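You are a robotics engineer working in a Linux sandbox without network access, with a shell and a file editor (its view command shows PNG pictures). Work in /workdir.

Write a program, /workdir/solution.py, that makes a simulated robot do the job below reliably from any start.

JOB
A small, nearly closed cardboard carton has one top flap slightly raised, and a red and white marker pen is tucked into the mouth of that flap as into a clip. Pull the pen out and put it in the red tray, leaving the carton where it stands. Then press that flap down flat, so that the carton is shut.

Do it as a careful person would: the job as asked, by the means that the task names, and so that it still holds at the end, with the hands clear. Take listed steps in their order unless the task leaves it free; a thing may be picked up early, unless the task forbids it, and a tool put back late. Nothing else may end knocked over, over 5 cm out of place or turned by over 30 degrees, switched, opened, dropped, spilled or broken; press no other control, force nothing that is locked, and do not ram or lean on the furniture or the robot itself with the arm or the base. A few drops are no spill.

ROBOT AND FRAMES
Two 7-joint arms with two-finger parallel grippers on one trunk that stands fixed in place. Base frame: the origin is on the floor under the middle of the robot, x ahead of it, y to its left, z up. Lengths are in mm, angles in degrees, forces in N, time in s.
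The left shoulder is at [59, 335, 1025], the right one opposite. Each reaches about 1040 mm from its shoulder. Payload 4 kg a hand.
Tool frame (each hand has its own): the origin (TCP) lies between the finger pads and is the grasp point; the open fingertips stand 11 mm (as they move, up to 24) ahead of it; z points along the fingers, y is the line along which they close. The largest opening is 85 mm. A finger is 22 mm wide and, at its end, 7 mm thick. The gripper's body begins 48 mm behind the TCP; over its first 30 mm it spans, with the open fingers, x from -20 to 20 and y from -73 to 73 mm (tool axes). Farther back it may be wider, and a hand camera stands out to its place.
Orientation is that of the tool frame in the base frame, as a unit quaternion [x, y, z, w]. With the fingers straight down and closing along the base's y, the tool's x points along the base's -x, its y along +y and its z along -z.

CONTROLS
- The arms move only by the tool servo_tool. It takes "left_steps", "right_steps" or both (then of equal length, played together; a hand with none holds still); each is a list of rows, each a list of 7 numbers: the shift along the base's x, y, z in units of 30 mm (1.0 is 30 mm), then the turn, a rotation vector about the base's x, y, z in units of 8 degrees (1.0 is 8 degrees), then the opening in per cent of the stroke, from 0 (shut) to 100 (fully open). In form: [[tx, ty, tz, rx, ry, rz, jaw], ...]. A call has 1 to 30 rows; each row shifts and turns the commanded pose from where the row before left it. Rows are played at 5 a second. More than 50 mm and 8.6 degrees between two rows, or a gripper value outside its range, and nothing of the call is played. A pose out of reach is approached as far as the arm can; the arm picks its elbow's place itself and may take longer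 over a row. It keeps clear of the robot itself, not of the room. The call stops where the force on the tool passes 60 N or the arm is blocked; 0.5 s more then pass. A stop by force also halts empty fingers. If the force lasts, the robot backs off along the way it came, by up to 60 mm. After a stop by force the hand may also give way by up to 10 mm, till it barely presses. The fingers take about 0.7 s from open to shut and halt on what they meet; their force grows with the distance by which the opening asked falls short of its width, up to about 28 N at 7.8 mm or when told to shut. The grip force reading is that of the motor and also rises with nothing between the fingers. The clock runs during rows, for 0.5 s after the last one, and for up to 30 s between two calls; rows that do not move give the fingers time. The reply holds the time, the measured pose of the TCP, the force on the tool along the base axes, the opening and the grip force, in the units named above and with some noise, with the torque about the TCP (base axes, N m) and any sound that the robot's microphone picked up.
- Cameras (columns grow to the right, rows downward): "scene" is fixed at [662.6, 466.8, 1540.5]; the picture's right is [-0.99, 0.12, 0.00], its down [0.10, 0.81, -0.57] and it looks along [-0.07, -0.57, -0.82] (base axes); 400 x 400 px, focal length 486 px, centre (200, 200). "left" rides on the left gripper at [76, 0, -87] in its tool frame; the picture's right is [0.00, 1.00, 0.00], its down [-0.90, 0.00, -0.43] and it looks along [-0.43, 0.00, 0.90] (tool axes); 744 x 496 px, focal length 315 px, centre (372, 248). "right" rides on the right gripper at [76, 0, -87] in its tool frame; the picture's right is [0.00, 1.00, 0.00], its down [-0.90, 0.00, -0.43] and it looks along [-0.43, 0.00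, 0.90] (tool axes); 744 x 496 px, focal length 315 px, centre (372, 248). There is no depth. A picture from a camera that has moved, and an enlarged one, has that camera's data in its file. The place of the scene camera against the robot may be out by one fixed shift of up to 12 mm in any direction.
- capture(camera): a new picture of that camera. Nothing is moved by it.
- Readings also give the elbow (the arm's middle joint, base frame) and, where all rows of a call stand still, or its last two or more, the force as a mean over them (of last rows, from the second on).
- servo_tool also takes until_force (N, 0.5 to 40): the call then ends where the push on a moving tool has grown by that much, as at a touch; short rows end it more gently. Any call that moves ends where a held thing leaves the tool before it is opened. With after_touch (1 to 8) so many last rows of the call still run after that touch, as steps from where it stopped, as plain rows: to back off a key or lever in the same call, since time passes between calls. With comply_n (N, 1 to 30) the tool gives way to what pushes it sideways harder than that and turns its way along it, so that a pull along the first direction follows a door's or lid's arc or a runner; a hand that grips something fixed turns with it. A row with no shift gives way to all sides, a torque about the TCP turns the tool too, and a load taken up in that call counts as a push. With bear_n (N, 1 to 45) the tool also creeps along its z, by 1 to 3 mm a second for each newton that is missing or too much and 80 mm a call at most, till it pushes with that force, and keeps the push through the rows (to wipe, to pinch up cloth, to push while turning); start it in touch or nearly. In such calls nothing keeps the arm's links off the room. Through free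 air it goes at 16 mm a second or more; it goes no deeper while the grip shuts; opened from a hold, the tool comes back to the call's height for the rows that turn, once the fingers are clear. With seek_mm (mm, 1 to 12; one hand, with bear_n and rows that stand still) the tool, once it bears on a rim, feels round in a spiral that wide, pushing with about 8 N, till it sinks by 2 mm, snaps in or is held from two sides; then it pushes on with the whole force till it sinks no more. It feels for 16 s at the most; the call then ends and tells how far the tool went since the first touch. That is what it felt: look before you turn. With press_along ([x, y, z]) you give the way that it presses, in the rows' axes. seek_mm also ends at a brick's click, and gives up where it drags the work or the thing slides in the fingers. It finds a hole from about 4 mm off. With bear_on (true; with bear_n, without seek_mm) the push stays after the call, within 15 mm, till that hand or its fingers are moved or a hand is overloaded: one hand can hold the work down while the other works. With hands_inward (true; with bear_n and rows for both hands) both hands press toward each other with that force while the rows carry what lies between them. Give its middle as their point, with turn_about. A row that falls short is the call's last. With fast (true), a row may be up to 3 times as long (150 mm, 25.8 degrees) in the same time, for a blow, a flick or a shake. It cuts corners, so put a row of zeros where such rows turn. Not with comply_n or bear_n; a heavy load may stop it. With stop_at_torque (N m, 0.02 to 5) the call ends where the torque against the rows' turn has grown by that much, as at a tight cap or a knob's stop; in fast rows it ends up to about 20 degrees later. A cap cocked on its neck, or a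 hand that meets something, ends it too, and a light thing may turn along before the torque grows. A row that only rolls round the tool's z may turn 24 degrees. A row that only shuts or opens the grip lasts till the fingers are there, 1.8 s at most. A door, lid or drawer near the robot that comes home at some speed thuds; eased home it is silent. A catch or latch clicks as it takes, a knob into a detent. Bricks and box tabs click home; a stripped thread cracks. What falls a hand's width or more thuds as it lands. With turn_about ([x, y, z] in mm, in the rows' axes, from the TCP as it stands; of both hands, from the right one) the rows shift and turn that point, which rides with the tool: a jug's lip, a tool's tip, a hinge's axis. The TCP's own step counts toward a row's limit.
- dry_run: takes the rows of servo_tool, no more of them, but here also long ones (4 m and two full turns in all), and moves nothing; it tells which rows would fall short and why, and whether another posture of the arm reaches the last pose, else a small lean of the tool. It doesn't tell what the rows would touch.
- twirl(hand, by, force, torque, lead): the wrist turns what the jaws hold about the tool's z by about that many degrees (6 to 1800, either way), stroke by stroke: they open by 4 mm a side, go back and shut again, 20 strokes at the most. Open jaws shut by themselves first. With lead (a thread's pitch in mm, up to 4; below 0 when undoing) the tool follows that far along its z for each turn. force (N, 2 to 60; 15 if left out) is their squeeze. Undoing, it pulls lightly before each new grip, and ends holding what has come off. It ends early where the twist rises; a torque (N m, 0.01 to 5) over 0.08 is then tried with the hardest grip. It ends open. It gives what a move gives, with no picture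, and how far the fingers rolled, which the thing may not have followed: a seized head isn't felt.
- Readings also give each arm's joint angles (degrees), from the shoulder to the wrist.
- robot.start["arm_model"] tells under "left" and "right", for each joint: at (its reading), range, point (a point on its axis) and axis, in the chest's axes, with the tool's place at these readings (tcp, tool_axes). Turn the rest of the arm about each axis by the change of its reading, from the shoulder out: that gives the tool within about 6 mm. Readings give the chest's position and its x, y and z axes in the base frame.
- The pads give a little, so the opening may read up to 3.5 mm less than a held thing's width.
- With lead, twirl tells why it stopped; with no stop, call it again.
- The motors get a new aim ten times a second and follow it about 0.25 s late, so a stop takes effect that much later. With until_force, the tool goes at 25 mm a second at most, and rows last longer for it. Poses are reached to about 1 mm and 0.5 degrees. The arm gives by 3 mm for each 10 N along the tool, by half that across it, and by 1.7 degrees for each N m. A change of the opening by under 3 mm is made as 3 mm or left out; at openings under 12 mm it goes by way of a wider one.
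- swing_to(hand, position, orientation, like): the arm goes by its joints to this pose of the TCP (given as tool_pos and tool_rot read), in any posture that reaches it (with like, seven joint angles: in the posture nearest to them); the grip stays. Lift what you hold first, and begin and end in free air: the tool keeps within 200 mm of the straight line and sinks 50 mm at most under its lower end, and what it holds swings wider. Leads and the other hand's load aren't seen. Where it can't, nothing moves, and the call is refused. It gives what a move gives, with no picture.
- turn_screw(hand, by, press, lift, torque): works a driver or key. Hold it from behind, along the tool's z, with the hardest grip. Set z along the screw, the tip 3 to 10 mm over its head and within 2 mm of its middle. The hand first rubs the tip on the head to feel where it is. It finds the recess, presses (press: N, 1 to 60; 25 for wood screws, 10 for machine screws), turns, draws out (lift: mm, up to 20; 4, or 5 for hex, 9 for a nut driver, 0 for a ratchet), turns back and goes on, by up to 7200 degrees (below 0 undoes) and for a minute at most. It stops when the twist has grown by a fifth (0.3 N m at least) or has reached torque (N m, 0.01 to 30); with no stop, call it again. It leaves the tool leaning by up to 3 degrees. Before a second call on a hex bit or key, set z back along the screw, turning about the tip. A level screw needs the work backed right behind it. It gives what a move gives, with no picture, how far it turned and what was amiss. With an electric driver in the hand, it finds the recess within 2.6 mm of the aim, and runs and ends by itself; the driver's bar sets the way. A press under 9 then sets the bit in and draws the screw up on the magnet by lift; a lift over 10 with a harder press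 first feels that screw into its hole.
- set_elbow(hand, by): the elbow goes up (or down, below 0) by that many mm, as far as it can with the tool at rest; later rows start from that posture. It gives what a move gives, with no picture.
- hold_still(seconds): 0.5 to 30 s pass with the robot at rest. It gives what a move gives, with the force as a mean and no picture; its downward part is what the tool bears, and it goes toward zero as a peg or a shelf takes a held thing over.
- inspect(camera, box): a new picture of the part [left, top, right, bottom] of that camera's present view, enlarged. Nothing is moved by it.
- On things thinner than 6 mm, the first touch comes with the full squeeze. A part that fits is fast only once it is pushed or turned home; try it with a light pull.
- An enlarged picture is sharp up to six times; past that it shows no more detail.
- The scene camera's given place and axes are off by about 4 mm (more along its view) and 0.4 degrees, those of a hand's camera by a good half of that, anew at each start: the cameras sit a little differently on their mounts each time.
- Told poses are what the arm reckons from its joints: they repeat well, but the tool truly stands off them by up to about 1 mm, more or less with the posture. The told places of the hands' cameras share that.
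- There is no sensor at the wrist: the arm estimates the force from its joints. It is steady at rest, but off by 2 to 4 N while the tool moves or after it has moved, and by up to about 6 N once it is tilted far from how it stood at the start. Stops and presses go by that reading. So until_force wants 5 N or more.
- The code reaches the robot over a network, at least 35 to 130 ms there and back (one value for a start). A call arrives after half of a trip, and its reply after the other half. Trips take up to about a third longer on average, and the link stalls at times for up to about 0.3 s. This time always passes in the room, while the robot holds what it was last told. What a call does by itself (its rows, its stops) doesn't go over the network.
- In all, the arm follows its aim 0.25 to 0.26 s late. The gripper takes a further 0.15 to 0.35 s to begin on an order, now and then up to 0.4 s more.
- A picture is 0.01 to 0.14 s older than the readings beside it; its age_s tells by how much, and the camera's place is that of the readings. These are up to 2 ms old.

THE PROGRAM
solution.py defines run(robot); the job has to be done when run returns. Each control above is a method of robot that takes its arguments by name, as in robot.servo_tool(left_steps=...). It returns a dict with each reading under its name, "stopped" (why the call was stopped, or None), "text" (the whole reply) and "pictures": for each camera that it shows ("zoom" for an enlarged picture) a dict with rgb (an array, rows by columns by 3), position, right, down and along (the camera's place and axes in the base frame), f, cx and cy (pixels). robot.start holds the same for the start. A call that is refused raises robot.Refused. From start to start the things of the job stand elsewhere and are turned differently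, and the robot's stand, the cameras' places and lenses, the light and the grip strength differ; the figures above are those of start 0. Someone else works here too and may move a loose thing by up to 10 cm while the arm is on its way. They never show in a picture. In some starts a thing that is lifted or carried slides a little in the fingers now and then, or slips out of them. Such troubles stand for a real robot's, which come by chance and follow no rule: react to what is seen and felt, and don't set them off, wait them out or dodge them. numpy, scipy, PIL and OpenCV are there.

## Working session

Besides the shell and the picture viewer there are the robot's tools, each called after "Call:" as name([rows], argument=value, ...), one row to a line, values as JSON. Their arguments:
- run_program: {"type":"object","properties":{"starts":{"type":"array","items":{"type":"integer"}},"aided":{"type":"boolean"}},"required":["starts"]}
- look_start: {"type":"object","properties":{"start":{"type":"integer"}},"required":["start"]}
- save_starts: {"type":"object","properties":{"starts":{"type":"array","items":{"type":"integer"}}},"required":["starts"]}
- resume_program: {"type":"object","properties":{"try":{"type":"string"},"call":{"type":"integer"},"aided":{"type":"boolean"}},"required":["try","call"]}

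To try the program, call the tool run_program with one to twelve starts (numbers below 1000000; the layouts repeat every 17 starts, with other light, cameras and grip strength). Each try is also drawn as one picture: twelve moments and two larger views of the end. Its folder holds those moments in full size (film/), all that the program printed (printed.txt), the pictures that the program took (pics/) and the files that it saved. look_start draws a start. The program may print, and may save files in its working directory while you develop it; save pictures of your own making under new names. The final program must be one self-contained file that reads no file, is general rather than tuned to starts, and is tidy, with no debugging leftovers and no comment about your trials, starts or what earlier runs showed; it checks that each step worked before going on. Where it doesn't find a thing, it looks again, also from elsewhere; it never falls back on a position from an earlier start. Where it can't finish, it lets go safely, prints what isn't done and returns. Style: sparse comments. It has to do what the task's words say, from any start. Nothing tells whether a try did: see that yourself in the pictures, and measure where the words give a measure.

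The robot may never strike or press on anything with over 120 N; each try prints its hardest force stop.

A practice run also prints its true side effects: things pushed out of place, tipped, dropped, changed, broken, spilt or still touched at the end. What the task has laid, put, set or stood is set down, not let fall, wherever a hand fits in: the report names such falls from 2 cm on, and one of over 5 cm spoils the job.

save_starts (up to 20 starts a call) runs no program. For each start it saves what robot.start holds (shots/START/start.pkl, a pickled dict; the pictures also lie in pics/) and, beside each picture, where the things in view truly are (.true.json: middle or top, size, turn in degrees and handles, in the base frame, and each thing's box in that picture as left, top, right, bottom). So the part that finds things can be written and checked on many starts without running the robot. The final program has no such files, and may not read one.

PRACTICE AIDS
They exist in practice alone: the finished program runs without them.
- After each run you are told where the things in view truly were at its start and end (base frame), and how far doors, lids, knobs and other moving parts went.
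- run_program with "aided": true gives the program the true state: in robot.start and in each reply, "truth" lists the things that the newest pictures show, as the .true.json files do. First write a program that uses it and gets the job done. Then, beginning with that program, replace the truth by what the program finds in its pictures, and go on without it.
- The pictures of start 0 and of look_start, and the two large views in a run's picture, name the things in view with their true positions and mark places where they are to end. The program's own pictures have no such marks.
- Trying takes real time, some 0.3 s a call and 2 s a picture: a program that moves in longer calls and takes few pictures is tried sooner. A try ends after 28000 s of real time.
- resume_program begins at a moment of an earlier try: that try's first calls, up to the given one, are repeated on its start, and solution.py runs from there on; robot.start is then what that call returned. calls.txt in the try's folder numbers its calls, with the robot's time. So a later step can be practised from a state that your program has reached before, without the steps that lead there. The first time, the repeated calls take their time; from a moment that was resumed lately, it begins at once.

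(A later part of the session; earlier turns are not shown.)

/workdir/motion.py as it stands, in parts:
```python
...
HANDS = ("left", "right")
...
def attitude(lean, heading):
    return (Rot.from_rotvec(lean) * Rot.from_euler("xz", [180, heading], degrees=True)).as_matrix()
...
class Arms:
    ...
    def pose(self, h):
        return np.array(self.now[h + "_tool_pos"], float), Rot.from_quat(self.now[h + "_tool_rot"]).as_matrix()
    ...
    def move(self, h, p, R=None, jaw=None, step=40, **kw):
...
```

Call:
run_program(starts=[1,2,3,5,7,8,10,12,13,16], aided=true)

```text
start 1: the program ran to its end; ended at 31 s after 18 calls; force stops 0; side effects: marker is still touched; picture: runs/006_start1/film.png
truly, at the start (base frame, mm): marker pen middle [763.0, -143.0, 845.0], turned -90.0 degrees; red reject tray top [821.0, 59.0, 783.0], turned -148.0 degrees; screw carton back flap middle [794.0, -120.0, 845.0], turned to -65.0 degrees (shut -90.0, open 0.0); screw carton right flap middle [770.0, -165.0, 832.0], turned to -90.0 degrees (shut -90.0, open 13.0); screw carton front flap middle [748.0, -120.0, 835.0], turned to -90.0 degrees (shut -90.0, open 5.0); screw carton left flap middle [770.0, -75.0, 832.0], turned to -90.0 degrees (shut -90.0, open 0.0); red reject tray middle [821.0, 59.0, 795.0], turned -148.0 degrees; screw carton middle [770.0, -120.0, 807.0], turned -90.0 degrees
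truly, at the end (base frame, mm): marker pen middle [745.0, 118.0, 864.0], turned -85.0 degrees; red reject tray top [821.0, 59.0, 783.0], turned -148.0 degrees; screw carton back flap middle [794.0, -120.0, 845.0], turned to -65.0 degrees (shut -90.0, open 0.0); red reject tray middle [821.0, 59.0, 795.0], turned -148.0 degrees; screw carton left flap middle [770.0, -75.0, 832.0], turned to -90.0 degrees (shut -90.0, open 0.0); screw carton front flap middle [748.0, -120.0, 835.0], turned to -90.0 degrees (shut -90.0, open 5.0); screw carton middle [770.0, -120.0, 807.0], turned -90.0 degrees; screw carton right flap middle [770.0, -165.0, 832.0], turned to -90.0 degrees (shut -90.0, open 13.0); cross-head screwdriver middle [970.0, 134.0, 792.0], turned -96.0 degrees; socket lid middle [1001.0, 262.0, 805.0], turned to -0.0 degrees (shut 0.0, open 115.0); gasket carton front flap middle [1078.0, 73.0, 858.0], turned to 8.0 degrees (shut -90.0, open 8.0); gasket middle [1000.0, 274.0, 805.0], turned -99.0 degrees; lidded socket middle [999.0, 279.0, 805.0], turned -105.0 degrees; socket with one screw standing middle [1000.0, 295.0, 805.0], turned -100.0 degrees; gland carton front flap middle [1082.0, 226.0, 857.0], turned to 11.0 degrees (shut -90.0, open 11.0); gasket carton middle [1125.0, 66.0, 807.0], turned -98.0 degrees
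truly, parts that move: screw carton back flap turns from -90 (shut) to 0 (open) degrees: -65 at the start, -65 to -65 on the way, -65 at the end; screw carton right flap turns from -90 (shut) to 13 (open) degrees: -90 at the start, -90 to -90 on the way, -90 at the end; screw carton front flap turns from -90 (shut) to 5 (open) degrees: -90 at the start, -90 to -90 on the way, -90 at the end; screw carton left flap turns from -90 (shut) to 0 (open) degrees: -90 at the start, -90 to -90 on the way, -90 at the end; gasket carton front flap turns from -90 (shut) to 8 (open) degrees: 8 at the start, 8 to 8 on the way, 8 at the end; socket lid turns from 0 (shut) to 115 (open) degrees: -0 at the start, -0 to -0 on the way, -0 at the end; gasket carton right flap turns from -90 (shut) to 0 (open) degrees: 0 at the start, 0 to 0 on the way, 0 at the end; gland carton front flap turns from -90 (shut) to 11 (open) degrees: 11 at the start, 11 to 11 on the way, 11 at the end
grip 22.5 19.1 37.9 (array([-60.,   1.,  13.]), -90.0, 1, 845.0) []
pull 24.0 19.1 37.9 (array([-61.,   1.,  13.]), -90.0, 1, 847.0) []
lift 25.4 19.1 37.8 (array([-61.,   1.,  13.]), -90.0, 1, 896.0) []
carry1 27.5 19.1 37.9 (array([-60.,   1.,  13.]), -85.0, 18, 915.0) []
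carry2 29.4 19.1 38.2 (array([-62.,   0.,  12.]), -85.0, 18, 915.0) []
low 31.0 19.1 37.8 (array([-60.,   1.,  13.]), -85.0, 18, 864.0) []

start 2: the program ran to its end; ended at 31 s after 18 calls; force stops 0; side effects: none; picture: runs/006_start2/film.png
truly, at the start (base frame, mm): marker pen middle [813.0, -143.0, 845.0], turned -90.0 degrees; red reject tray top [796.0, 179.0, 783.0], turned 169.0 degrees; screw carton back flap middle [844.0, -120.0, 845.0], turned to -65.0 degrees (shut -90.0, open 0.0); screw carton front flap middle [798.0, -120.0, 835.0], turned to -90.0 degrees (shut -90.0, open 5.0); screw carton right flap middle [820.0, -165.0, 832.0], turned to -90.0 degrees (shut -90.0, open 13.0); screw carton left flap middle [820.0, -75.0, 832.0], turned to -90.0 degrees (shut -90.0, open 0.0); screw carton middle [820.0, -120.0, 807.0], turned -90.0 degrees; red reject tray middle [796.0, 179.0, 795.0], turned 169.0 degrees
truly, at the end (base frame, mm): marker pen middle [817.0, -228.0, 822.0], turned -87.0 degrees; red reject tray top [796.0, 179.0, 783.0], turned 169.0 degrees; screw carton back flap middle [844.0, -120.0, 845.0], turned to -65.0 degrees (shut -90.0, open 0.0); screw carton left flap middle [820.0, -75.0, 832.0], turned to -90.0 degrees (shut -90.0, open 0.0); red reject tray middle [796.0, 179.0, 795.0], turned 169.0 degrees; screw carton front flap middle [798.0, -120.0, 835.0], turned to -90.0 degrees (shut -90.0, open 5.0); screw carton middle [820.0, -120.0, 807.0], turned -90.0 degrees; cross-head screwdriver middle [1020.0, 134.0, 792.0], turned -96.0 degrees; socket lid middle [1051.0, 262.0, 805.0], turned to -0.0 degrees (shut 0.0, open 115.0); gasket carton front flap middle [1128.0, 73.0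, 858.0], turned to 8.0 degrees (shut -90.0, open 8.0); gasket middle [1050.0, 274.0, 805.0], turned -99.0 degrees; lidded socket middle [1049.0, 279.0, 805.0], turned -105.0 degrees; socket with one screw standing middle [1050.0, 295.0, 805.0], turned -100.0 degrees; gland carton front flap middle [1132.0, 226.0, 857.0], turned to 11.0 degrees (shut -90.0, open 11.0); gasket carton middle [1175.0, 66.0, 807.0], turned -98.0 degrees; gland carton right flap middle [1182.0, 160.0, 855.0], turned to -3.0 degrees (shut -90.0, open 0.0)
truly, parts that move: screw carton back flap turns from -90 (shut) to 0 (open) degrees: -65 at the start, -65 to -65 on the way, -65 at the end; screw carton front flap turns from -90 (shut) to 5 (open) degrees: -90 at the start, -90 to -90 on the way, -90 at the end; screw carton right flap turns from -90 (shut) to 13 (open) degrees: -90 at the start, -90 to -90 on the way, -90 at the end; screw carton left flap turns from -90 (shut) to 0 (open) degrees: -90 at the start, -90 to -90 on the way, -90 at the end; gasket carton right flap turns from -90 (shut) to 0 (open) degrees: 0 at the start, 0 to 0 on the way, 0 at the end; socket lid turns from 0 (shut) to 115 (open) degrees: -0 at the start, -0 to -0 on the way, -0 at the end; gasket carton front flap turns from -90 (shut) to 8 (open) degrees: 8 at the start, 8 to 8 on the way, 8 at the end; gland carton front flap turns from -90 (shut) to 11 (open) degrees: 11 at the start, 11 to 11 on the way, 11 at the end
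grip 22.4 19.1 26.2 (array([-61.,  -0.,  10.]), -90.0, 0, 846.0) []
pull 24.0 18.5 25.7 (array([-61.,   1.,  12.]), -89.0, 10, 846.0) []
25.5 right False [ 794.3 -239.   906.4] [794.8, -239.0, 905.2] [10.6, 53.9, 6.8, 49.4, -3.6, 59.2, -95.9] [-1.0, -0.9, 0.1] 0.0 stopped in row 4 (right hand): the held thing left the tool; the commanded pose is now the measured one []
lift 25.5 0.0 20.8 (array([-11.,   4.,  86.]), -87.0, 144, 822.0) []
carry1 27.4 0.0 21.7 (array([155.,   5.,  43.]), -87.0, 144, 822.0) []
carry2 29.3 0.0 21.5 (array([297.,  -4.,  -1.]), -87.0, 144, 822.0) []
low 31.0 0.0 21.4 (array([283., -26., -46.]), -87.0, 144, 822.0) []

start 3: the program ran to its end; ended at 32 s after 18 calls; force stops 0; side effects: marker pen was let fall 4 cm into its place; picture: runs/006_start3/film.png
truly, at the start (base frame, mm): marker pen middle [713.0, -143.0, 845.0], turned -90.0 degrees; red reject tray top [725.0, 213.0, 783.0], turned -39.0 degrees; screw carton back flap middle [744.0, -120.0, 845.0], turned to -65.0 degrees (shut -90.0, open 0.0); screw carton front flap middle [698.0, -120.0, 835.0], turned to -90.0 degrees (shut -90.0, open 5.0); screw carton right flap middle [720.0, -165.0, 832.0], turned to -90.0 degrees (shut -90.0, open 13.0); screw carton left flap middle [720.0, -74.0, 832.0], turned to -90.0 degrees (shut -90.0, open 0.0); screw carton middle [720.0, -120.0, 807.0], turned -90.0 degrees; red reject tray middle [725.0, 213.0, 795.0], turned -39.0 degrees
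truly, at the end (base frame, mm): marker pen middle [719.0, -85.0, 846.0], turned -96.0 degrees; red reject tray top [725.0, 213.0, 783.0], turned -39.0 degrees; screw carton back flap middle [744.0, -120.0, 845.0], turned to -65.0 degrees (shut -90.0, open 0.0); screw carton left flap middle [720.0, -74.0, 832.0], turned to -90.0 degrees (shut -90.0, open 0.0); red reject tray middle [725.0, 213.0, 795.0], turned -39.0 degrees; screw carton front flap middle [698.0, -120.0, 835.0], turned to -90.0 degrees (shut -90.0, open 5.0); screw carton middle [720.0, -120.0, 807.0], turned -90.0 degrees; screw carton right flap middle [720.0, -165.0, 832.0], turned to -90.0 degrees (shut -90.0, open 13.0); cross-head screwdriver middle [920.0, 134.0, 792.0], turned -96.0 degrees; socket lid middle [951.0, 262.0, 805.0], turned to -0.0 degrees (shut 0.0, open 115.0); gasket carton front flap middle [1028.0, 73.0, 858.0], turned to 8.0 degrees (shut -90.0, open 8.0); gasket middle [949.0, 274.0, 805.0], turned -99.0 degrees; lidded socket middle [949.0, 279.0, 805.0], turned -105.0 degrees; socket with one screw standing middle [950.0, 295.0, 805.0], turned -100.0 degrees; cable gland middle [916.0, -242.0, 792.0], turned 125.0 degrees; gland carton front flap middle [1032.0, 226.0, 857.0], turned to 11.0 degrees (shut -90.0, open 11.0)
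truly, parts that move: screw carton back flap turns from -90 (shut) to 0 (open) degrees: -65 at the start, -65 to -65 on the way, -65 at the end; screw carton front flap turns from -90 (shut) to 5 (open) degrees: -90 at the start, -90 to -90 on the way, -90 at the end; screw carton right flap turns from -90 (shut) to 13 (open) degrees: -90 at the start, -90 to -90 on the way, -90 at the end; screw carton left flap turns from -90 (shut) to 0 (open) degrees: -90 at the start, -90 to -90 on the way, -90 at the end; socket lid turns from 0 (shut) to 115 (open) degrees: -0 at the start, -0 to -0 on the way, -0 at the end; gasket carton front flap turns from -90 (shut) to 8 (open) degrees: 8 at the start, 8 to 8 on the way, 8 at the end; gasket carton right flap turns from -90 (shut) to 0 (open) degrees: 0 at the start, 0 to 0 on the way, 0 at the end; gland carton front flap turns from -90 (shut) to 11 (open) degrees: 11 at the start, 11 to 11 on the way, 11 at the end
grip 22.5 19.2 24.1 (array([-61.,  -0.,  11.]), -90.0, 0, 845.0) []
pull 24.0 19.2 23.5 (array([-61.,  -0.,  10.]), -90.0, 0, 848.0) []
lift 25.6 19.2 23.8 (array([-61.,   0.,  10.]), -90.0, 0, 896.0) []
27.5 right False [694.3 -94.  906.4] [694.3, -95.4, 905.3] [16.9, 39.4, 1.9, 85.1, -23.4, 28.6, -87.9] [-1.1, 0.0, 0.3] 0.0 stopped in row 6 (right hand): the held thing left the tool; the commanded pose is now the measured one []
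carry1 27.5 0.0 18.2 (array([ 9.,  3., 64.]), -96.0, 119, 846.0) []
carry2 29.8 0.0 18.2 (array([154.,  -7.,  21.]), -96.0, 119, 846.0) []
low 31.3 0.0 18.0 (array([139., -27., -22.]), -96.0, 119, 846.0) []

start 5: the program ran to its end; ended at 31 s after 18 calls; force stops 0; side effects: marker is still touched; picture: runs/006_start5/film.png
truly, at the start (base frame, mm): marker pen middle [763.0, -193.0, 845.0], turned -90.0 degrees; red reject tray top [733.0, 56.0, 783.0], turned 8.0 degrees; screw carton back flap middle [794.0, -170.0, 845.0], turned to -65.0 degrees (shut -90.0, open 0.0); red reject tray middle [733.0, 56.0, 795.0], turned 8.0 degrees; screw carton left flap middle [770.0, -125.0, 832.0], turned to -90.0 degrees (shut -90.0, open 0.0); screw carton front flap middle [748.0, -170.0, 835.0], turned to -90.0 degrees (shut -90.0, open 5.0); screw carton middle [770.0, -170.0, 807.0], turned -90.0 degrees; screw carton right flap middle [770.0, -215.0, 832.0], turned to -90.0 degrees (shut -90.0, open 13.0)
truly, at the end (base frame, mm): marker pen middle [745.0, 68.0, 864.0], turned -86.0 degrees; red reject tray top [733.0, 56.0, 783.0], turned 8.0 degrees; screw carton back flap middle [794.0, -170.0, 845.0], turned to -65.0 degrees (shut -90.0, open 0.0); red reject tray middle [733.0, 56.0, 795.0], turned 8.0 degrees; screw carton left flap middle [770.0, -125.0, 832.0], turned to -90.0 degrees (shut -90.0, open 0.0); screw carton front flap middle [748.0, -170.0, 835.0], turned to -90.0 degrees (shut -90.0, open 5.0); screw carton middle [770.0, -170.0, 807.0], turned -90.0 degrees; screw carton right flap middle [770.0, -215.0, 832.0], turned to -90.0 degrees (shut -90.0, open 13.0); cross-head screwdriver middle [970.0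, 84.0, 792.0], turned -96.0 degrees; socket lid middle [1001.0, 212.0, 805.0], turned to -0.0 degrees (shut 0.0, open 115.0); gasket carton front flap middle [1078.0, 23.0, 858.0], turned to 8.0 degrees (shut -90.0, open 8.0); gasket middle [1000.0, 224.0, 805.0], turned -99.0 degrees; lidded socket middle [999.0, 229.0, 805.0], turned -105.0 degrees; socket with one screw standing middle [1000.0, 245.0, 805.0], turned -100.0 degrees; gland carton front flap middle [1082.0, 176.0, 857.0], turned to 11.0 degrees (shut -90.0, open 11.0); gasket carton middle [1125.0, 16.0, 807.0], turned -98.0 degrees
truly, parts that move: screw carton back flap turns from -90 (shut) to 0 (open) degrees: -65 at the start, -65 to -65 on the way, -65 at the end; screw carton left flap turns from -90 (shut) to 0 (open) degrees: -90 at the start, -90 to -90 on the way, -90 at the end; screw carton front flap turns from -90 (shut) to 5 (open) degrees: -90 at the start, -90 to -90 on the way, -90 at the end; screw carton right flap turns from -90 (shut) to 13 (open) degrees: -90 at the start, -90 to -90 on the way, -90 at the end; socket lid turns from 0 (shut) to 115 (open) degrees: -0 at the start, -0 to -0 on the way, -0 at the end; gasket carton front flap turns from -90 (shut) to 8 (open) degrees: 8 at the start, 8 to 8 on the way, 8 at the end; gasket carton right flap turns from -90 (shut) to 0 (open) degrees: 0 at the start, 0 to 0 on the way, 0 at the end; gland carton front flap turns from -90 (shut) to 11 (open) degrees: 11 at the start, 11 to 11 on the way, 11 at the end
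grip 22.7 19.2 29.7 (array([-62.,   1.,  12.]), -90.0, 0, 845.0) []
pull 24.2 19.2 30.5 (array([-63.,   0.,  12.]), -90.0, 1, 847.0) []
lift 25.7 19.2 30.3 (array([-62.,   0.,  12.]), -90.0, 1, 895.0) []
carry1 27.7 19.2 29.6 (array([-63.,   1.,  12.]), -86.0, 19, 915.0) []
carry2 29.6 19.2 29.9 (array([-63.,   0.,  11.]), -86.0, 19, 915.0) []
low 31.0 19.2 29.7 (array([-63.,   0.,  12.]), -86.0, 19, 864.0) []

start 7: the program ran to its end; ended at 31 s after 18 calls; force stops 0; side effects: marker is still touched; picture: runs/006_start7/film.png
truly, at the start (base frame, mm): marker pen middle [763.0, -143.0, 845.0], turned -90.0 degrees; red reject tray top [790.0, 195.0, 783.0], turned 123.0 degrees; screw carton back flap middle [794.0, -120.0, 845.0], turned to -65.0 degrees (shut -90.0, open 0.0); screw carton front flap middle [748.0, -120.0, 835.0], turned to -90.0 degrees (shut -90.0, open 5.0); screw carton right flap middle [770.0, -165.0, 832.0], turned to -90.0 degrees (shut -90.0, open 13.0); screw carton left flap middle [770.0, -75.0, 832.0], turned to -90.0 degrees (shut -90.0, open 0.0); screw carton middle [770.0, -120.0, 807.0], turned -90.0 degrees
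truly, at the end (base frame, mm): marker pen middle [745.0, 118.0, 865.0], turned -87.0 degrees; red reject tray top [790.0, 195.0, 783.0], turned 123.0 degrees; screw carton back flap middle [794.0, -120.0, 845.0], turned to -65.0 degrees (shut -90.0, open 0.0); screw carton left flap middle [770.0, -75.0, 832.0], turned to -90.0 degrees (shut -90.0, open 0.0); red reject tray middle [790.0, 195.0, 795.0], turned 123.0 degrees; screw carton front flap middle [748.0, -120.0, 835.0], turned to -90.0 degrees (shut -90.0, open 5.0); screw carton middle [770.0, -120.0, 807.0], turned -90.0 degrees; cross-head screwdriver middle [970.0, 134.0, 792.0], turned -96.0 degrees; socket lid middle [1001.0, 262.0, 805.0], turned to -0.0 degrees (shut 0.0, open 115.0); gasket carton front flap middle [1078.0, 73.0, 858.0], turned to 8.0 degrees (shut -90.0, open 8.0); gasket middle [1000.0, 274.0, 805.0], turned -99.0 degrees; lidded socket middle [999.0, 279.0, 805.0], turned -105.0 degrees; socket with one screw standing middle [1000.0, 295.0, 805.0], turned -100.0 degrees; gland carton front flap middle [1082.0, 226.0, 857.0], turned to 11.0 degrees (shut -90.0, open 11.0); gasket carton middle [1125.0, 66.0, 807.0], turned -98.0 degrees; gland carton right flap middle [1132.0, 160.0, 855.0], turned to -3.0 degrees (shut -90.0, open 0.0)
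truly, parts that move: screw carton back flap turns from -90 (shut) to 0 (open) degrees: -65 at the start, -65 to -65 on the way, -65 at the end; screw carton front flap turns from -90 (shut) to 5 (open) degrees: -90 at the start, -90 to -90 on the way, -90 at the end; screw carton right flap turns from -90 (shut) to 13 (open) degrees: -90 at the start, -90 to -90 on the way, -90 at the end; screw carton left flap turns from -90 (shut) to 0 (open) degrees: -90 at the start, -90 to -90 on the way, -90 at the end; socket lid turns from 0 (shut) to 115 (open) degrees: -0 at the start, -0 to -0 on the way, -0 at the end; gasket carton front flap turns from -90 (shut) to 8 (open) degrees: 8 at the start, 8 to 8 on the way, 8 at the end; gasket carton right flap turns from -90 (shut) to 0 (open) degrees: 0 at the start, 0 to 0 on the way, 0 at the end; gland carton front flap turns from -90 (shut) to 11 (open) degrees: 11 at the start, 11 to 11 on the way, 11 at the end
grip 22.5 19.1 42.7 (array([-62.,  -1.,  11.]), -91.0, 0, 845.0) []
pull 24.0 19.1 42.7 (array([-62.,  -1.,  10.]), -91.0, 0, 848.0) []
lift 25.5 19.1 42.8 (array([-63.,  -1.,  10.]), -91.0, 0, 896.0) []
carry1 27.4 19.1 43.1 (array([-62.,  -1.,  10.]), -87.0, 19, 915.0) []
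carry2 29.3 19.1 43.3 (array([-63.,  -1.,  10.]), -87.0, 19, 915.0) []
low 30.8 19.1 42.8 (array([-62.,  -1.,  10.]), -87.0, 19, 865.0) []

start 8: the program ran to its end; ended at 31 s after 18 calls; force stops 0; side effects: marker is still touched; picture: runs/006_start8/film.png
truly, at the start (base frame, mm): marker pen middle [763.0, -143.0, 845.0], turned -90.0 degrees; red reject tray top [733.0, 184.0, 783.0], turned -24.0 degrees; screw carton back flap middle [794.0, -120.0, 845.0], turned to -65.0 degrees (shut -90.0, open 0.0); screw carton front flap middle [748.0, -120.0, 835.0], turned to -90.0 degrees (shut -90.0, open 5.0); screw carton right flap middle [770.0, -165.0, 832.0], turned to -90.0 degrees (shut -90.0, open 13.0); screw carton left flap middle [770.0, -75.0, 832.0], turned to -90.0 degrees (shut -90.0, open 0.0); screw carton middle [770.0, -120.0, 807.0], turned -90.0 degrees; red reject tray middle [733.0, 184.0, 795.0], turned -24.0 degrees
truly, at the end (base frame, mm): marker pen middle [743.0, 117.0, 864.0], turned -86.0 degrees; red reject tray top [733.0, 184.0, 783.0], turned -24.0 degrees; screw carton back flap middle [794.0, -120.0, 845.0], turned to -65.0 degrees (shut -90.0, open 0.0); screw carton left flap middle [770.0, -75.0, 832.0], turned to -90.0 degrees (shut -90.0, open 0.0); red reject tray middle [733.0, 184.0, 795.0], turned -24.0 degrees; screw carton front flap middle [748.0, -120.0, 835.0], turned to -90.0 degrees (shut -90.0, open 5.0); screw carton middle [770.0, -120.0, 807.0], turned -90.0 degrees; screw carton right flap middle [770.0, -165.0, 832.0], turned to -90.0 degrees (shut -90.0, open 13.0); cross-head screwdriver middle [970.0, 134.0, 792.0], turned -96.0 degrees; socket lid middle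 [1001.0, 262.0, 805.0], turned to -0.0 degrees (shut 0.0, open 115.0); gasket carton front flap middle [1078.0, 73.0, 858.0], turned to 8.0 degrees (shut -90.0, open 8.0); gasket middle [1000.0, 274.0, 805.0], turned -99.0 degrees; lidded socket middle [999.0, 279.0, 805.0], turned -105.0 degrees; socket with one screw standing middle [1000.0, 295.0, 805.0], turned -100.0 degrees; gland carton front flap middle [1082.0, 226.0, 857.0], turned to 11.0 degrees (shut -90.0, open 11.0); gasket carton middle [1125.0, 66.0, 807.0], turned -98.0 degrees
truly, parts that move: screw carton back flap turns from -90 (shut) to 0 (open) degrees: -65 at the start, -65 to -65 on the way, -65 at the end; screw carton front flap turns from -90 (shut) to 5 (open) degrees: -90 at the start, -90 to -90 on the way, -90 at the end; screw carton right flap turns from -90 (shut) to 13 (open) degrees: -90 at the start, -90 to -90 on the way, -90 at the end; screw carton left flap turns from -90 (shut) to 0 (open) degrees: -90 at the start, -90 to -90 on the way, -90 at the end; socket lid turns from 0 (shut) to 115 (open) degrees: -0 at the start, -0 to -0 on the way, -0 at the end; gasket carton front flap turns from -90 (shut) to 8 (open) degrees: 8 at the start, 8 to 8 on the way, 8 at the end; gasket carton right flap turns from -90 (shut) to 0 (open) degrees: 0 at the start, 0 to 0 on the way, 0 at the end; gland carton front flap turns from -90 (shut) to 11 (open) degrees: 11 at the start, 11 to 11 on the way, 11 at the end
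grip 22.4 19.2 22.7 (array([-60.,   1.,  12.]), -91.0, 0, 845.0) []
pull 23.8 19.2 22.6 (array([-60.,   1.,  11.]), -90.0, 0, 848.0) []
lift 25.3 19.2 23.1 (array([-61.,   1.,  11.]), -90.0, 0, 896.0) []
carry1 27.2 19.2 22.4 (array([-60.,   1.,  11.]), -86.0, 19, 915.0) []
carry2 29.0 19.2 22.3 (array([-60.,   1.,  11.]), -86.0, 19, 914.0) []
low 30.5 19.2 23.2 (array([-60.,   1.,  11.]), -86.0, 19, 864.0) []

start 10: the program ran to its end; ended at 31 s after 18 calls; force stops 0; side effects: marker is still touched; picture: runs/006_start10/film.png
truly, at the start (base frame, mm): marker pen middle [813.0, -143.0, 845.0], turned -90.0 degrees; red reject tray top [752.0, 76.0, 783.0], turned 157.0 degrees; screw carton back flap middle [844.0, -120.0, 845.0], turned to -65.0 degrees (shut -90.0, open 0.0); red reject tray middle [752.0, 76.0, 795.0], turned 157.0 degrees; screw carton left flap middle [820.0, -75.0, 832.0], turned to -90.0 degrees (shut -90.0, open 0.0); screw carton front flap middle [798.0, -120.0, 835.0], turned to -90.0 degrees (shut -90.0, open 5.0); screw carton right flap middle [820.0, -165.0, 832.0], turned to -90.0 degrees (shut -90.0, open 13.0)
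truly, at the end (base frame, mm): marker pen middle [792.0, 118.0, 863.0], turned -86.0 degrees; red reject tray top [752.0, 76.0, 783.0], turned 157.0 degrees; screw carton back flap middle [844.0, -120.0, 845.0], turned to -65.0 degrees (shut -90.0, open 0.0); red reject tray middle [752.0, 76.0, 795.0], turned 157.0 degrees; screw carton left flap middle [820.0, -75.0, 832.0], turned to -90.0 degrees (shut -90.0, open 0.0); screw carton front flap middle [798.0, -120.0, 835.0], turned to -90.0 degrees (shut -90.0, open 5.0); screw carton middle [820.0, -120.0, 807.0], turned -90.0 degrees; cross-head screwdriver middle [1020.0, 134.0, 792.0], turned -96.0 degrees; socket lid middle [1051.0, 262.0, 805.0], turned to -0.0 degrees (shut 0.0, open 115.0); gasket carton front flap middle [1128.0, 73.0, 858.0], turned to 8.0 degrees (shut -90.0, open 8.0); gasket middle [1050.0, 274.0, 805.0], turned -99.0 degrees; lidded socket middle [1049.0, 279.0, 805.0], turned -105.0 degrees; socket with one screw standing middle [1050.0, 295.0, 805.0], turned -100.0 degrees; gland carton front flap middle [1132.0, 226.0, 857.0], turned to 11.0 degrees (shut -90.0, open 11.0); gasket carton middle [1175.0, 66.0, 807.0], turned -98.0 degrees; gland carton right flap middle [1182.0, 160.0, 855.0], turned to -3.0 degrees (shut -90.0, open 0.0)
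truly, parts that move: screw carton back flap turns from -90 (shut) to 0 (open) degrees: -65 at the start, -65 to -65 on the way, -65 at the end; screw carton left flap turns from -90 (shut) to 0 (open) degrees: -90 at the start, -90 to -90 on the way, -90 at the end; screw carton front flap turns from -90 (shut) to 5 (open) degrees: -90 at the start, -90 to -90 on the way, -90 at the end; screw carton right flap turns from -90 (shut) to 13 (open) degrees: -90 at the start, -90 to -90 on the way, -90 at the end; gasket carton right flap turns from -90 (shut) to 0 (open) degrees: 0 at the start, 0 to 0 on the way, 0 at the end; socket lid turns from 0 (shut) to 115 (open) degrees: -0 at the start, -0 to -0 on the way, -0 at the end; gasket carton front flap turns from -90 (shut) to 8 (open) degrees: 8 at the start, 8 to 8 on the way, 8 at the end; gland carton front flap turns from -90 (shut) to 11 (open) degrees: 11 at the start, 11 to 11 on the way, 11 at the end
grip 22.4 19.1 33.6 (array([-61.,   1.,  11.]), -89.0, 2, 845.0) []
pull 23.8 18.9 0.4 (array([-61.,   1.,  12.]), -90.0, 5, 846.0) []
lift 25.3 18.9 33.2 (array([-60.,   1.,  12.]), -90.0, 5, 894.0) []
carry1 27.2 18.9 33.7 (array([-60.,   1.,  11.]), -86.0, 17, 913.0) []
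carry2 29.1 18.9 34.1 (array([-62.,   1.,  12.]), -86.0, 17, 914.0) []
low 30.7 18.9 33.6 (array([-61.,   1.,  12.]), -86.0, 17, 863.0) []

start 12: the program ran to its end; ended at 32 s after 18 calls; force stops 0; side effects: marker is still touched; picture: runs/006_start12/film.png
truly, at the start (base frame, mm): marker pen middle [763.0, -143.0, 845.0], turned -90.0 degrees; red reject tray top [768.0, 173.0, 783.0], turned 121.0 degrees; screw carton back flap middle [794.0, -120.0, 845.0], turned to -65.0 degrees (shut -90.0, open 0.0); screw carton front flap middle [748.0, -120.0, 835.0], turned to -90.0 degrees (shut -90.0, open 5.0); screw carton right flap middle [770.0, -165.0, 832.0], turned to -90.0 degrees (shut -90.0, open 13.0); screw carton left flap middle [770.0, -75.0, 832.0], turned to -90.0 degrees (shut -90.0, open 0.0); screw carton middle [770.0, -120.0, 807.0], turned -90.0 degrees; red reject tray middle [768.0, 173.0, 795.0], turned 121.0 degrees
truly, at the end (base frame, mm): marker pen middle [746.0, 118.0, 865.0], turned -85.0 degrees; red reject tray top [768.0, 173.0, 783.0], turned 121.0 degrees; screw carton back flap middle [794.0, -120.0, 845.0], turned to -65.0 degrees (shut -90.0, open 0.0); screw carton left flap middle [770.0, -75.0, 832.0], turned to -90.0 degrees (shut -90.0, open 0.0); red reject tray middle [768.0, 173.0, 795.0], turned 121.0 degrees; screw carton front flap middle [748.0, -120.0, 835.0], turned to -90.0 degrees (shut -90.0, open 5.0); screw carton middle [770.0, -120.0, 807.0], turned -90.0 degrees; cross-head screwdriver middle [970.0, 134.0, 792.0], turned -96.0 degrees; socket lid middle [1001.0, 262.0, 805.0], turned to -0.0 degrees (shut 0.0, open 115.0); gasket carton front flap middle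 [1078.0, 73.0, 858.0], turned to 8.0 degrees (shut -90.0, open 8.0); gasket middle [1000.0, 274.0, 805.0], turned -99.0 degrees; lidded socket middle [999.0, 279.0, 805.0], turned -105.0 degrees; socket with one screw standing middle [1000.0, 295.0, 805.0], turned -100.0 degrees; gland carton front flap middle [1082.0, 226.0, 857.0], turned to 11.0 degrees (shut -90.0, open 11.0); gasket carton middle [1125.0, 66.0, 807.0], turned -98.0 degrees; gland carton right flap middle [1132.0, 160.0, 855.0], turned to -3.0 degrees (shut -90.0, open 0.0)
truly, parts that move: screw carton back flap turns from -90 (shut) to 0 (open) degrees: -65 at the start, -65 to -65 on the way, -65 at the end; screw carton front flap turns from -90 (shut) to 5 (open) degrees: -90 at the start, -90 to -90 on the way, -90 at the end; screw carton right flap turns from -90 (shut) to 13 (open) degrees: -90 at the start, -90 to -90 on the way, -90 at the end; screw carton left flap turns from -90 (shut) to 0 (open) degrees: -90 at the start, -90 to -90 on the way, -90 at the end; socket lid turns from 0 (shut) to 115 (open) degrees: -0 at the start, -0 to -0 on the way, -0 at the end; gasket carton front flap turns from -90 (shut) to 8 (open) degrees: 8 at the start, 8 to 8 on the way, 8 at the end; gasket carton right flap turns from -90 (shut) to 0 (open) degrees: 0 at the start, 0 to 0 on the way, 0 at the end; gland carton front flap turns from -90 (shut) to 11 (open) degrees: 11 at the start, 11 to 11 on the way, 11 at the end
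grip 22.7 19.1 24.0 (array([-62.,  -0.,  11.]), -89.0, 2, 845.0) []
pull 24.3 19.1 23.6 (array([-62.,   0.,  10.]), -89.0, 2, 848.0) []
lift 25.8 19.1 24.0 (array([-62.,  -0.,  11.]), -89.0, 2, 895.0) []
carry1 27.8 19.1 23.7 (array([-62.,   0.,  10.]), -86.0, 18, 915.0) []
carry2 29.8 19.1 24.1 (array([-64.,   1.,  11.]), -85.0, 18, 914.0) []
low 31.4 19.1 23.7 (array([-63.,   0.,  10.]), -85.0, 18, 865.0) []

start 13: the program ran to its end; ended at 32 s after 18 calls; force stops 0; side effects: marker is still touched; picture: runs/006_start13/film.png
truly, at the start (base frame, mm): marker pen middle [813.0, -143.0, 845.0], turned -90.0 degrees; red reject tray top [794.0, 229.0, 783.0], turned 105.0 degrees; screw carton back flap middle [844.0, -120.0, 845.0], turned to -65.0 degrees (shut -90.0, open 0.0); red reject tray middle [794.0, 229.0, 795.0], turned 105.0 degrees
truly, at the end (base frame, mm): marker pen middle [795.0, 118.0, 866.0], turned -85.0 degrees; red reject tray top [794.0, 229.0, 783.0], turned 105.0 degrees; screw carton back flap middle [844.0, -120.0, 845.0], turned to -65.0 degrees (shut -90.0, open 0.0); screw carton left flap middle [820.0, -75.0, 832.0], turned to -90.0 degrees (shut -90.0, open 0.0); screw carton front flap middle [798.0, -120.0, 835.0], turned to -90.0 degrees (shut -90.0, open 5.0); screw carton middle [820.0, -120.0, 807.0], turned -90.0 degrees; red reject tray middle [794.0, 229.0, 795.0], turned 105.0 degrees; cross-head screwdriver middle [1020.0, 134.0, 792.0], turned -96.0 degrees; socket lid middle [1051.0, 262.0, 805.0], turned to -0.0 degrees (shut 0.0, open 115.0); gasket carton front flap middle [1128.0, 73.0, 858.0], turned to 8.0 degrees (shut -90.0, open 8.0); gasket middle [1050.0,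 274.0, 805.0], turned -99.0 degrees; lidded socket middle [1049.0, 279.0, 805.0], turned -105.0 degrees; socket with one screw standing middle [1050.0, 295.0, 805.0], turned -100.0 degrees; gland carton front flap middle [1132.0, 226.0, 857.0], turned to 11.0 degrees (shut -90.0, open 11.0); gasket carton middle [1175.0, 66.0, 807.0], turned -98.0 degrees; gland carton right flap middle [1182.0, 160.0, 855.0], turned to -3.0 degrees (shut -90.0, open 0.0)
truly, parts that move: screw carton back flap turns from -90 (shut) to 0 (open) degrees: -65 at the start, -65 to -65 on the way, -65 at the end; screw carton right flap turns from -90 (shut) to 13 (open) degrees: -90 at the start, -90 to -90 on the way, -90 at the end; screw carton front flap turns from -90 (shut) to 5 (open) degrees: -90 at the start, -90 to -90 on the way, -90 at the end; screw carton left flap turns from -90 (shut) to 0 (open) degrees: -90 at the start, -90 to -90 on the way, -90 at the end; socket lid turns from 0 (shut) to 115 (open) degrees: -0 at the start, -0 to -0 on the way, -0 at the end; gasket carton front flap turns from -90 (shut) to 8 (open) degrees: 8 at the start, 8 to 8 on the way, 8 at the end; gasket carton right flap turns from -90 (shut) to 0 (open) degrees: 0 at the start, 0 to 0 on the way, 0 at the end; gland carton front flap turns from -90 (shut) to 11 (open) degrees: 11 at the start, 11 to 11 on the way, 11 at the end
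grip 22.8 19.3 24.2 (array([-62.,   2.,  13.]), -89.0, 2, 845.0) []
pull 24.3 19.3 24.2 (array([-63.,   1.,  13.]), -90.0, 2, 848.0) []
lift 25.9 19.3 23.3 (array([-63.,   1.,  13.]), -90.0, 2, 896.0) []
carry1 27.8 19.3 23.8 (array([-63.,   1.,  14.]), -85.0, 18, 915.0) []
carry2 30.5 19.3 23.7 (array([-63.,   1.,  14.]), -85.0, 19, 915.0) []
low 32.0 19.3 23.8 (array([-63.,   2.,  12.]), -85.0, 19, 866.0) []

start 16: the program ran to its end; ended at 30 s after 18 calls; force stops 0; side effects: marker is still touched; picture: runs/006_start16/film.png
truly, at the start (base frame, mm): marker pen middle [713.0, -93.0, 845.0], turned -90.0 degrees; red reject tray top [756.0, 326.0, 783.0], turned 124.0 degrees; screw carton back flap middle [744.0, -70.0, 845.0], turned to -65.0 degrees (shut -90.0, open 0.0); screw carton front flap middle [698.0, -70.0, 835.0], turned to -90.0 degrees (shut -90.0, open 5.0); screw carton right flap middle [720.0, -115.0, 832.0], turned to -90.0 degrees (shut -90.0, open 13.0); screw carton left flap middle [720.0, -25.0, 832.0], turned to -90.0 degrees (shut -90.0, open 0.0)
truly, at the end (base frame, mm): marker pen middle [693.0, 166.0, 864.0], turned -86.0 degrees; red reject tray top [756.0, 326.0, 783.0], turned 124.0 degrees; screw carton back flap middle [744.0, -70.0, 845.0], turned to -65.0 degrees (shut -90.0, open 0.0); screw carton front flap middle [698.0, -70.0, 835.0], turned to -90.0 degrees (shut -90.0, open 5.0); screw carton middle [720.0, -70.0, 807.0], turned -90.0 degrees; screw carton right flap middle [720.0, -115.0, 832.0], turned to -90.0 degrees (shut -90.0, open 13.0); cross-head screwdriver middle [920.0, 184.0, 792.0], turned -96.0 degrees; red reject tray middle [756.0, 326.0, 795.0],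 turned 124.0 degrees; socket lid middle [951.0, 312.0, 805.0], turned to -0.0 degrees (shut 0.0, open 115.0); gasket carton front flap middle [1028.0, 123.0, 858.0], turned to 8.0 degrees (shut -90.0, open 8.0); gasket middle [950.0, 324.0, 805.0], turned -99.0 degrees; lidded socket middle [949.0, 329.0, 805.0], turned -105.0 degrees; socket with one screw standing middle [950.0, 345.0, 805.0], turned -100.0 degrees; gland carton front flap middle [1032.0, 276.0, 857.0], turned to 11.0 degrees (shut -90.0, open 11.0); gasket carton middle [1075.0, 116.0, 807.0], turned -98.0 degrees; gland carton right flap middle [1082.0, 210.0, 855.0], turned to -3.0 degrees (shut -90.0, open 0.0)
truly, parts that move: screw carton back flap turns from -90 (shut) to 0 (open) degrees: -65 at the start, -65 to -65 on the way, -65 at the end; screw carton front flap turns from -90 (shut) to 5 (open) degrees: -90 at the start, -90 to -90 on the way, -90 at the end; screw carton right flap turns from -90 (shut) to 13 (open) degrees: -90 at the start, -90 to -90 on the way, -90 at the end; screw carton left flap turns from -90 (shut) to 0 (open) degrees: -90 at the start, -90 to -90 on the way, -90 at the end; socket lid turns from 0 (shut) to 115 (open) degrees: -0 at the start, -0 to -0 on the way, -0 at the end; gasket carton right flap turns from -90 (shut) to 0 (open) degrees: 0 at the start, 0 to 0 on the way, 0 at the end; gasket carton front flap turns from -90 (shut) to 8 (open) degrees: 8 at the start, 8 to 8 on the way, 8 at the end; gland carton front flap turns from -90 (shut) to 11 (open) degrees: 11 at the start, 11 to 11 on the way, 11 at the end
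grip 22.3 19.4 39.0 (array([-62.,   1.,  12.]), -90.0, 1, 845.0) []
pull 23.7 19.4 38.9 (array([-62.,   2.,  11.]), -90.0, 1, 847.0) []
lift 25.1 19.4 38.9 (array([-62.,   1.,  10.]), -90.0, 1, 896.0) []
carry1 26.9 19.4 38.7 (array([-61.,   1.,  10.]), -86.0, 19, 915.0) []
carry2 28.8 19.4 38.8 (array([-61.,   2.,  11.]), -86.0, 19, 914.0) []
low 30.3 19.4 38.4 (array([-61.,   1.,  11.]), -86.0, 19, 864.0) []
```

```bash
cd /workdir; cat motion.py > solution.py; cat >> solution.py <<'EOF'
import pickle
def run(robot):
    A=Arms(robot); log=[]
    def snap(c,tag):
        r=robot.capture(camera=c)
        log.append(dict(tag=tag,cam=c,pic=r['pictures'][c],truth=r['truth'],pose={h:A.pose(h) for h in HANDS},w={h:A.now[h+'_grip_width'] for h in HANDS}))
        return {t['name']:t for t in r['truth']}
    def state(tag):
        T=snap('right',tag); t=T.get('marker pen'); p,R=A.pose('right')
        print(tag,A.now['time'],A.now['right_grip_width'],A.now['right_finger_force'],*(t and ((R.T@(t['centre']-p)).round(0),t['yaw'],t['tilt'],t['centre'],t['size'][2]) or []))
        return t
    A.move('left',[430,380,1100])
    T={t['name']:t for t in robot.start['truth']}
    c=np.array(T['marker pen']['centre'])
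    R=attitude(np.radians([0,-14,0]),-90)
    A.move('right',c+[0,-61,0]-R[:,2]*75,R,jaw=45)
    g=c+[0,-61,0]-R[:,2]*14
    A.move('right',g,step=15); A.move('right',g,jaw=0); state('grip')
    A.move('right',g+[-21,0,0],step=5); state('pull')
    A.move('right',g+[-21,0,0],jaw=38); state('open')
    A.move('right',g+[-21,0,40]); t=state('up'); c=np.array(t['centre'])
    R=attitude(np.radians([0,-12,0]),-90)
    g=c+[0,-2,0]-R[:,2]*19
    A.move('right',g-R[:,2]*35,R); A.move('right',g,step=6); A.move('right',g,jaw=0); state('regrip')
    A.move('right',g+[0,0,12],step=12); state('lift')
    for k in range(1,9):
        A.move('right',g+[-k*5,-20*k,12],step=10); t=state('carry')
        if A.now['right_grip_width']<5: break
    pickle.dump(log,open('log.pkl','wb'))
EOF
```

```text
(no output)
```

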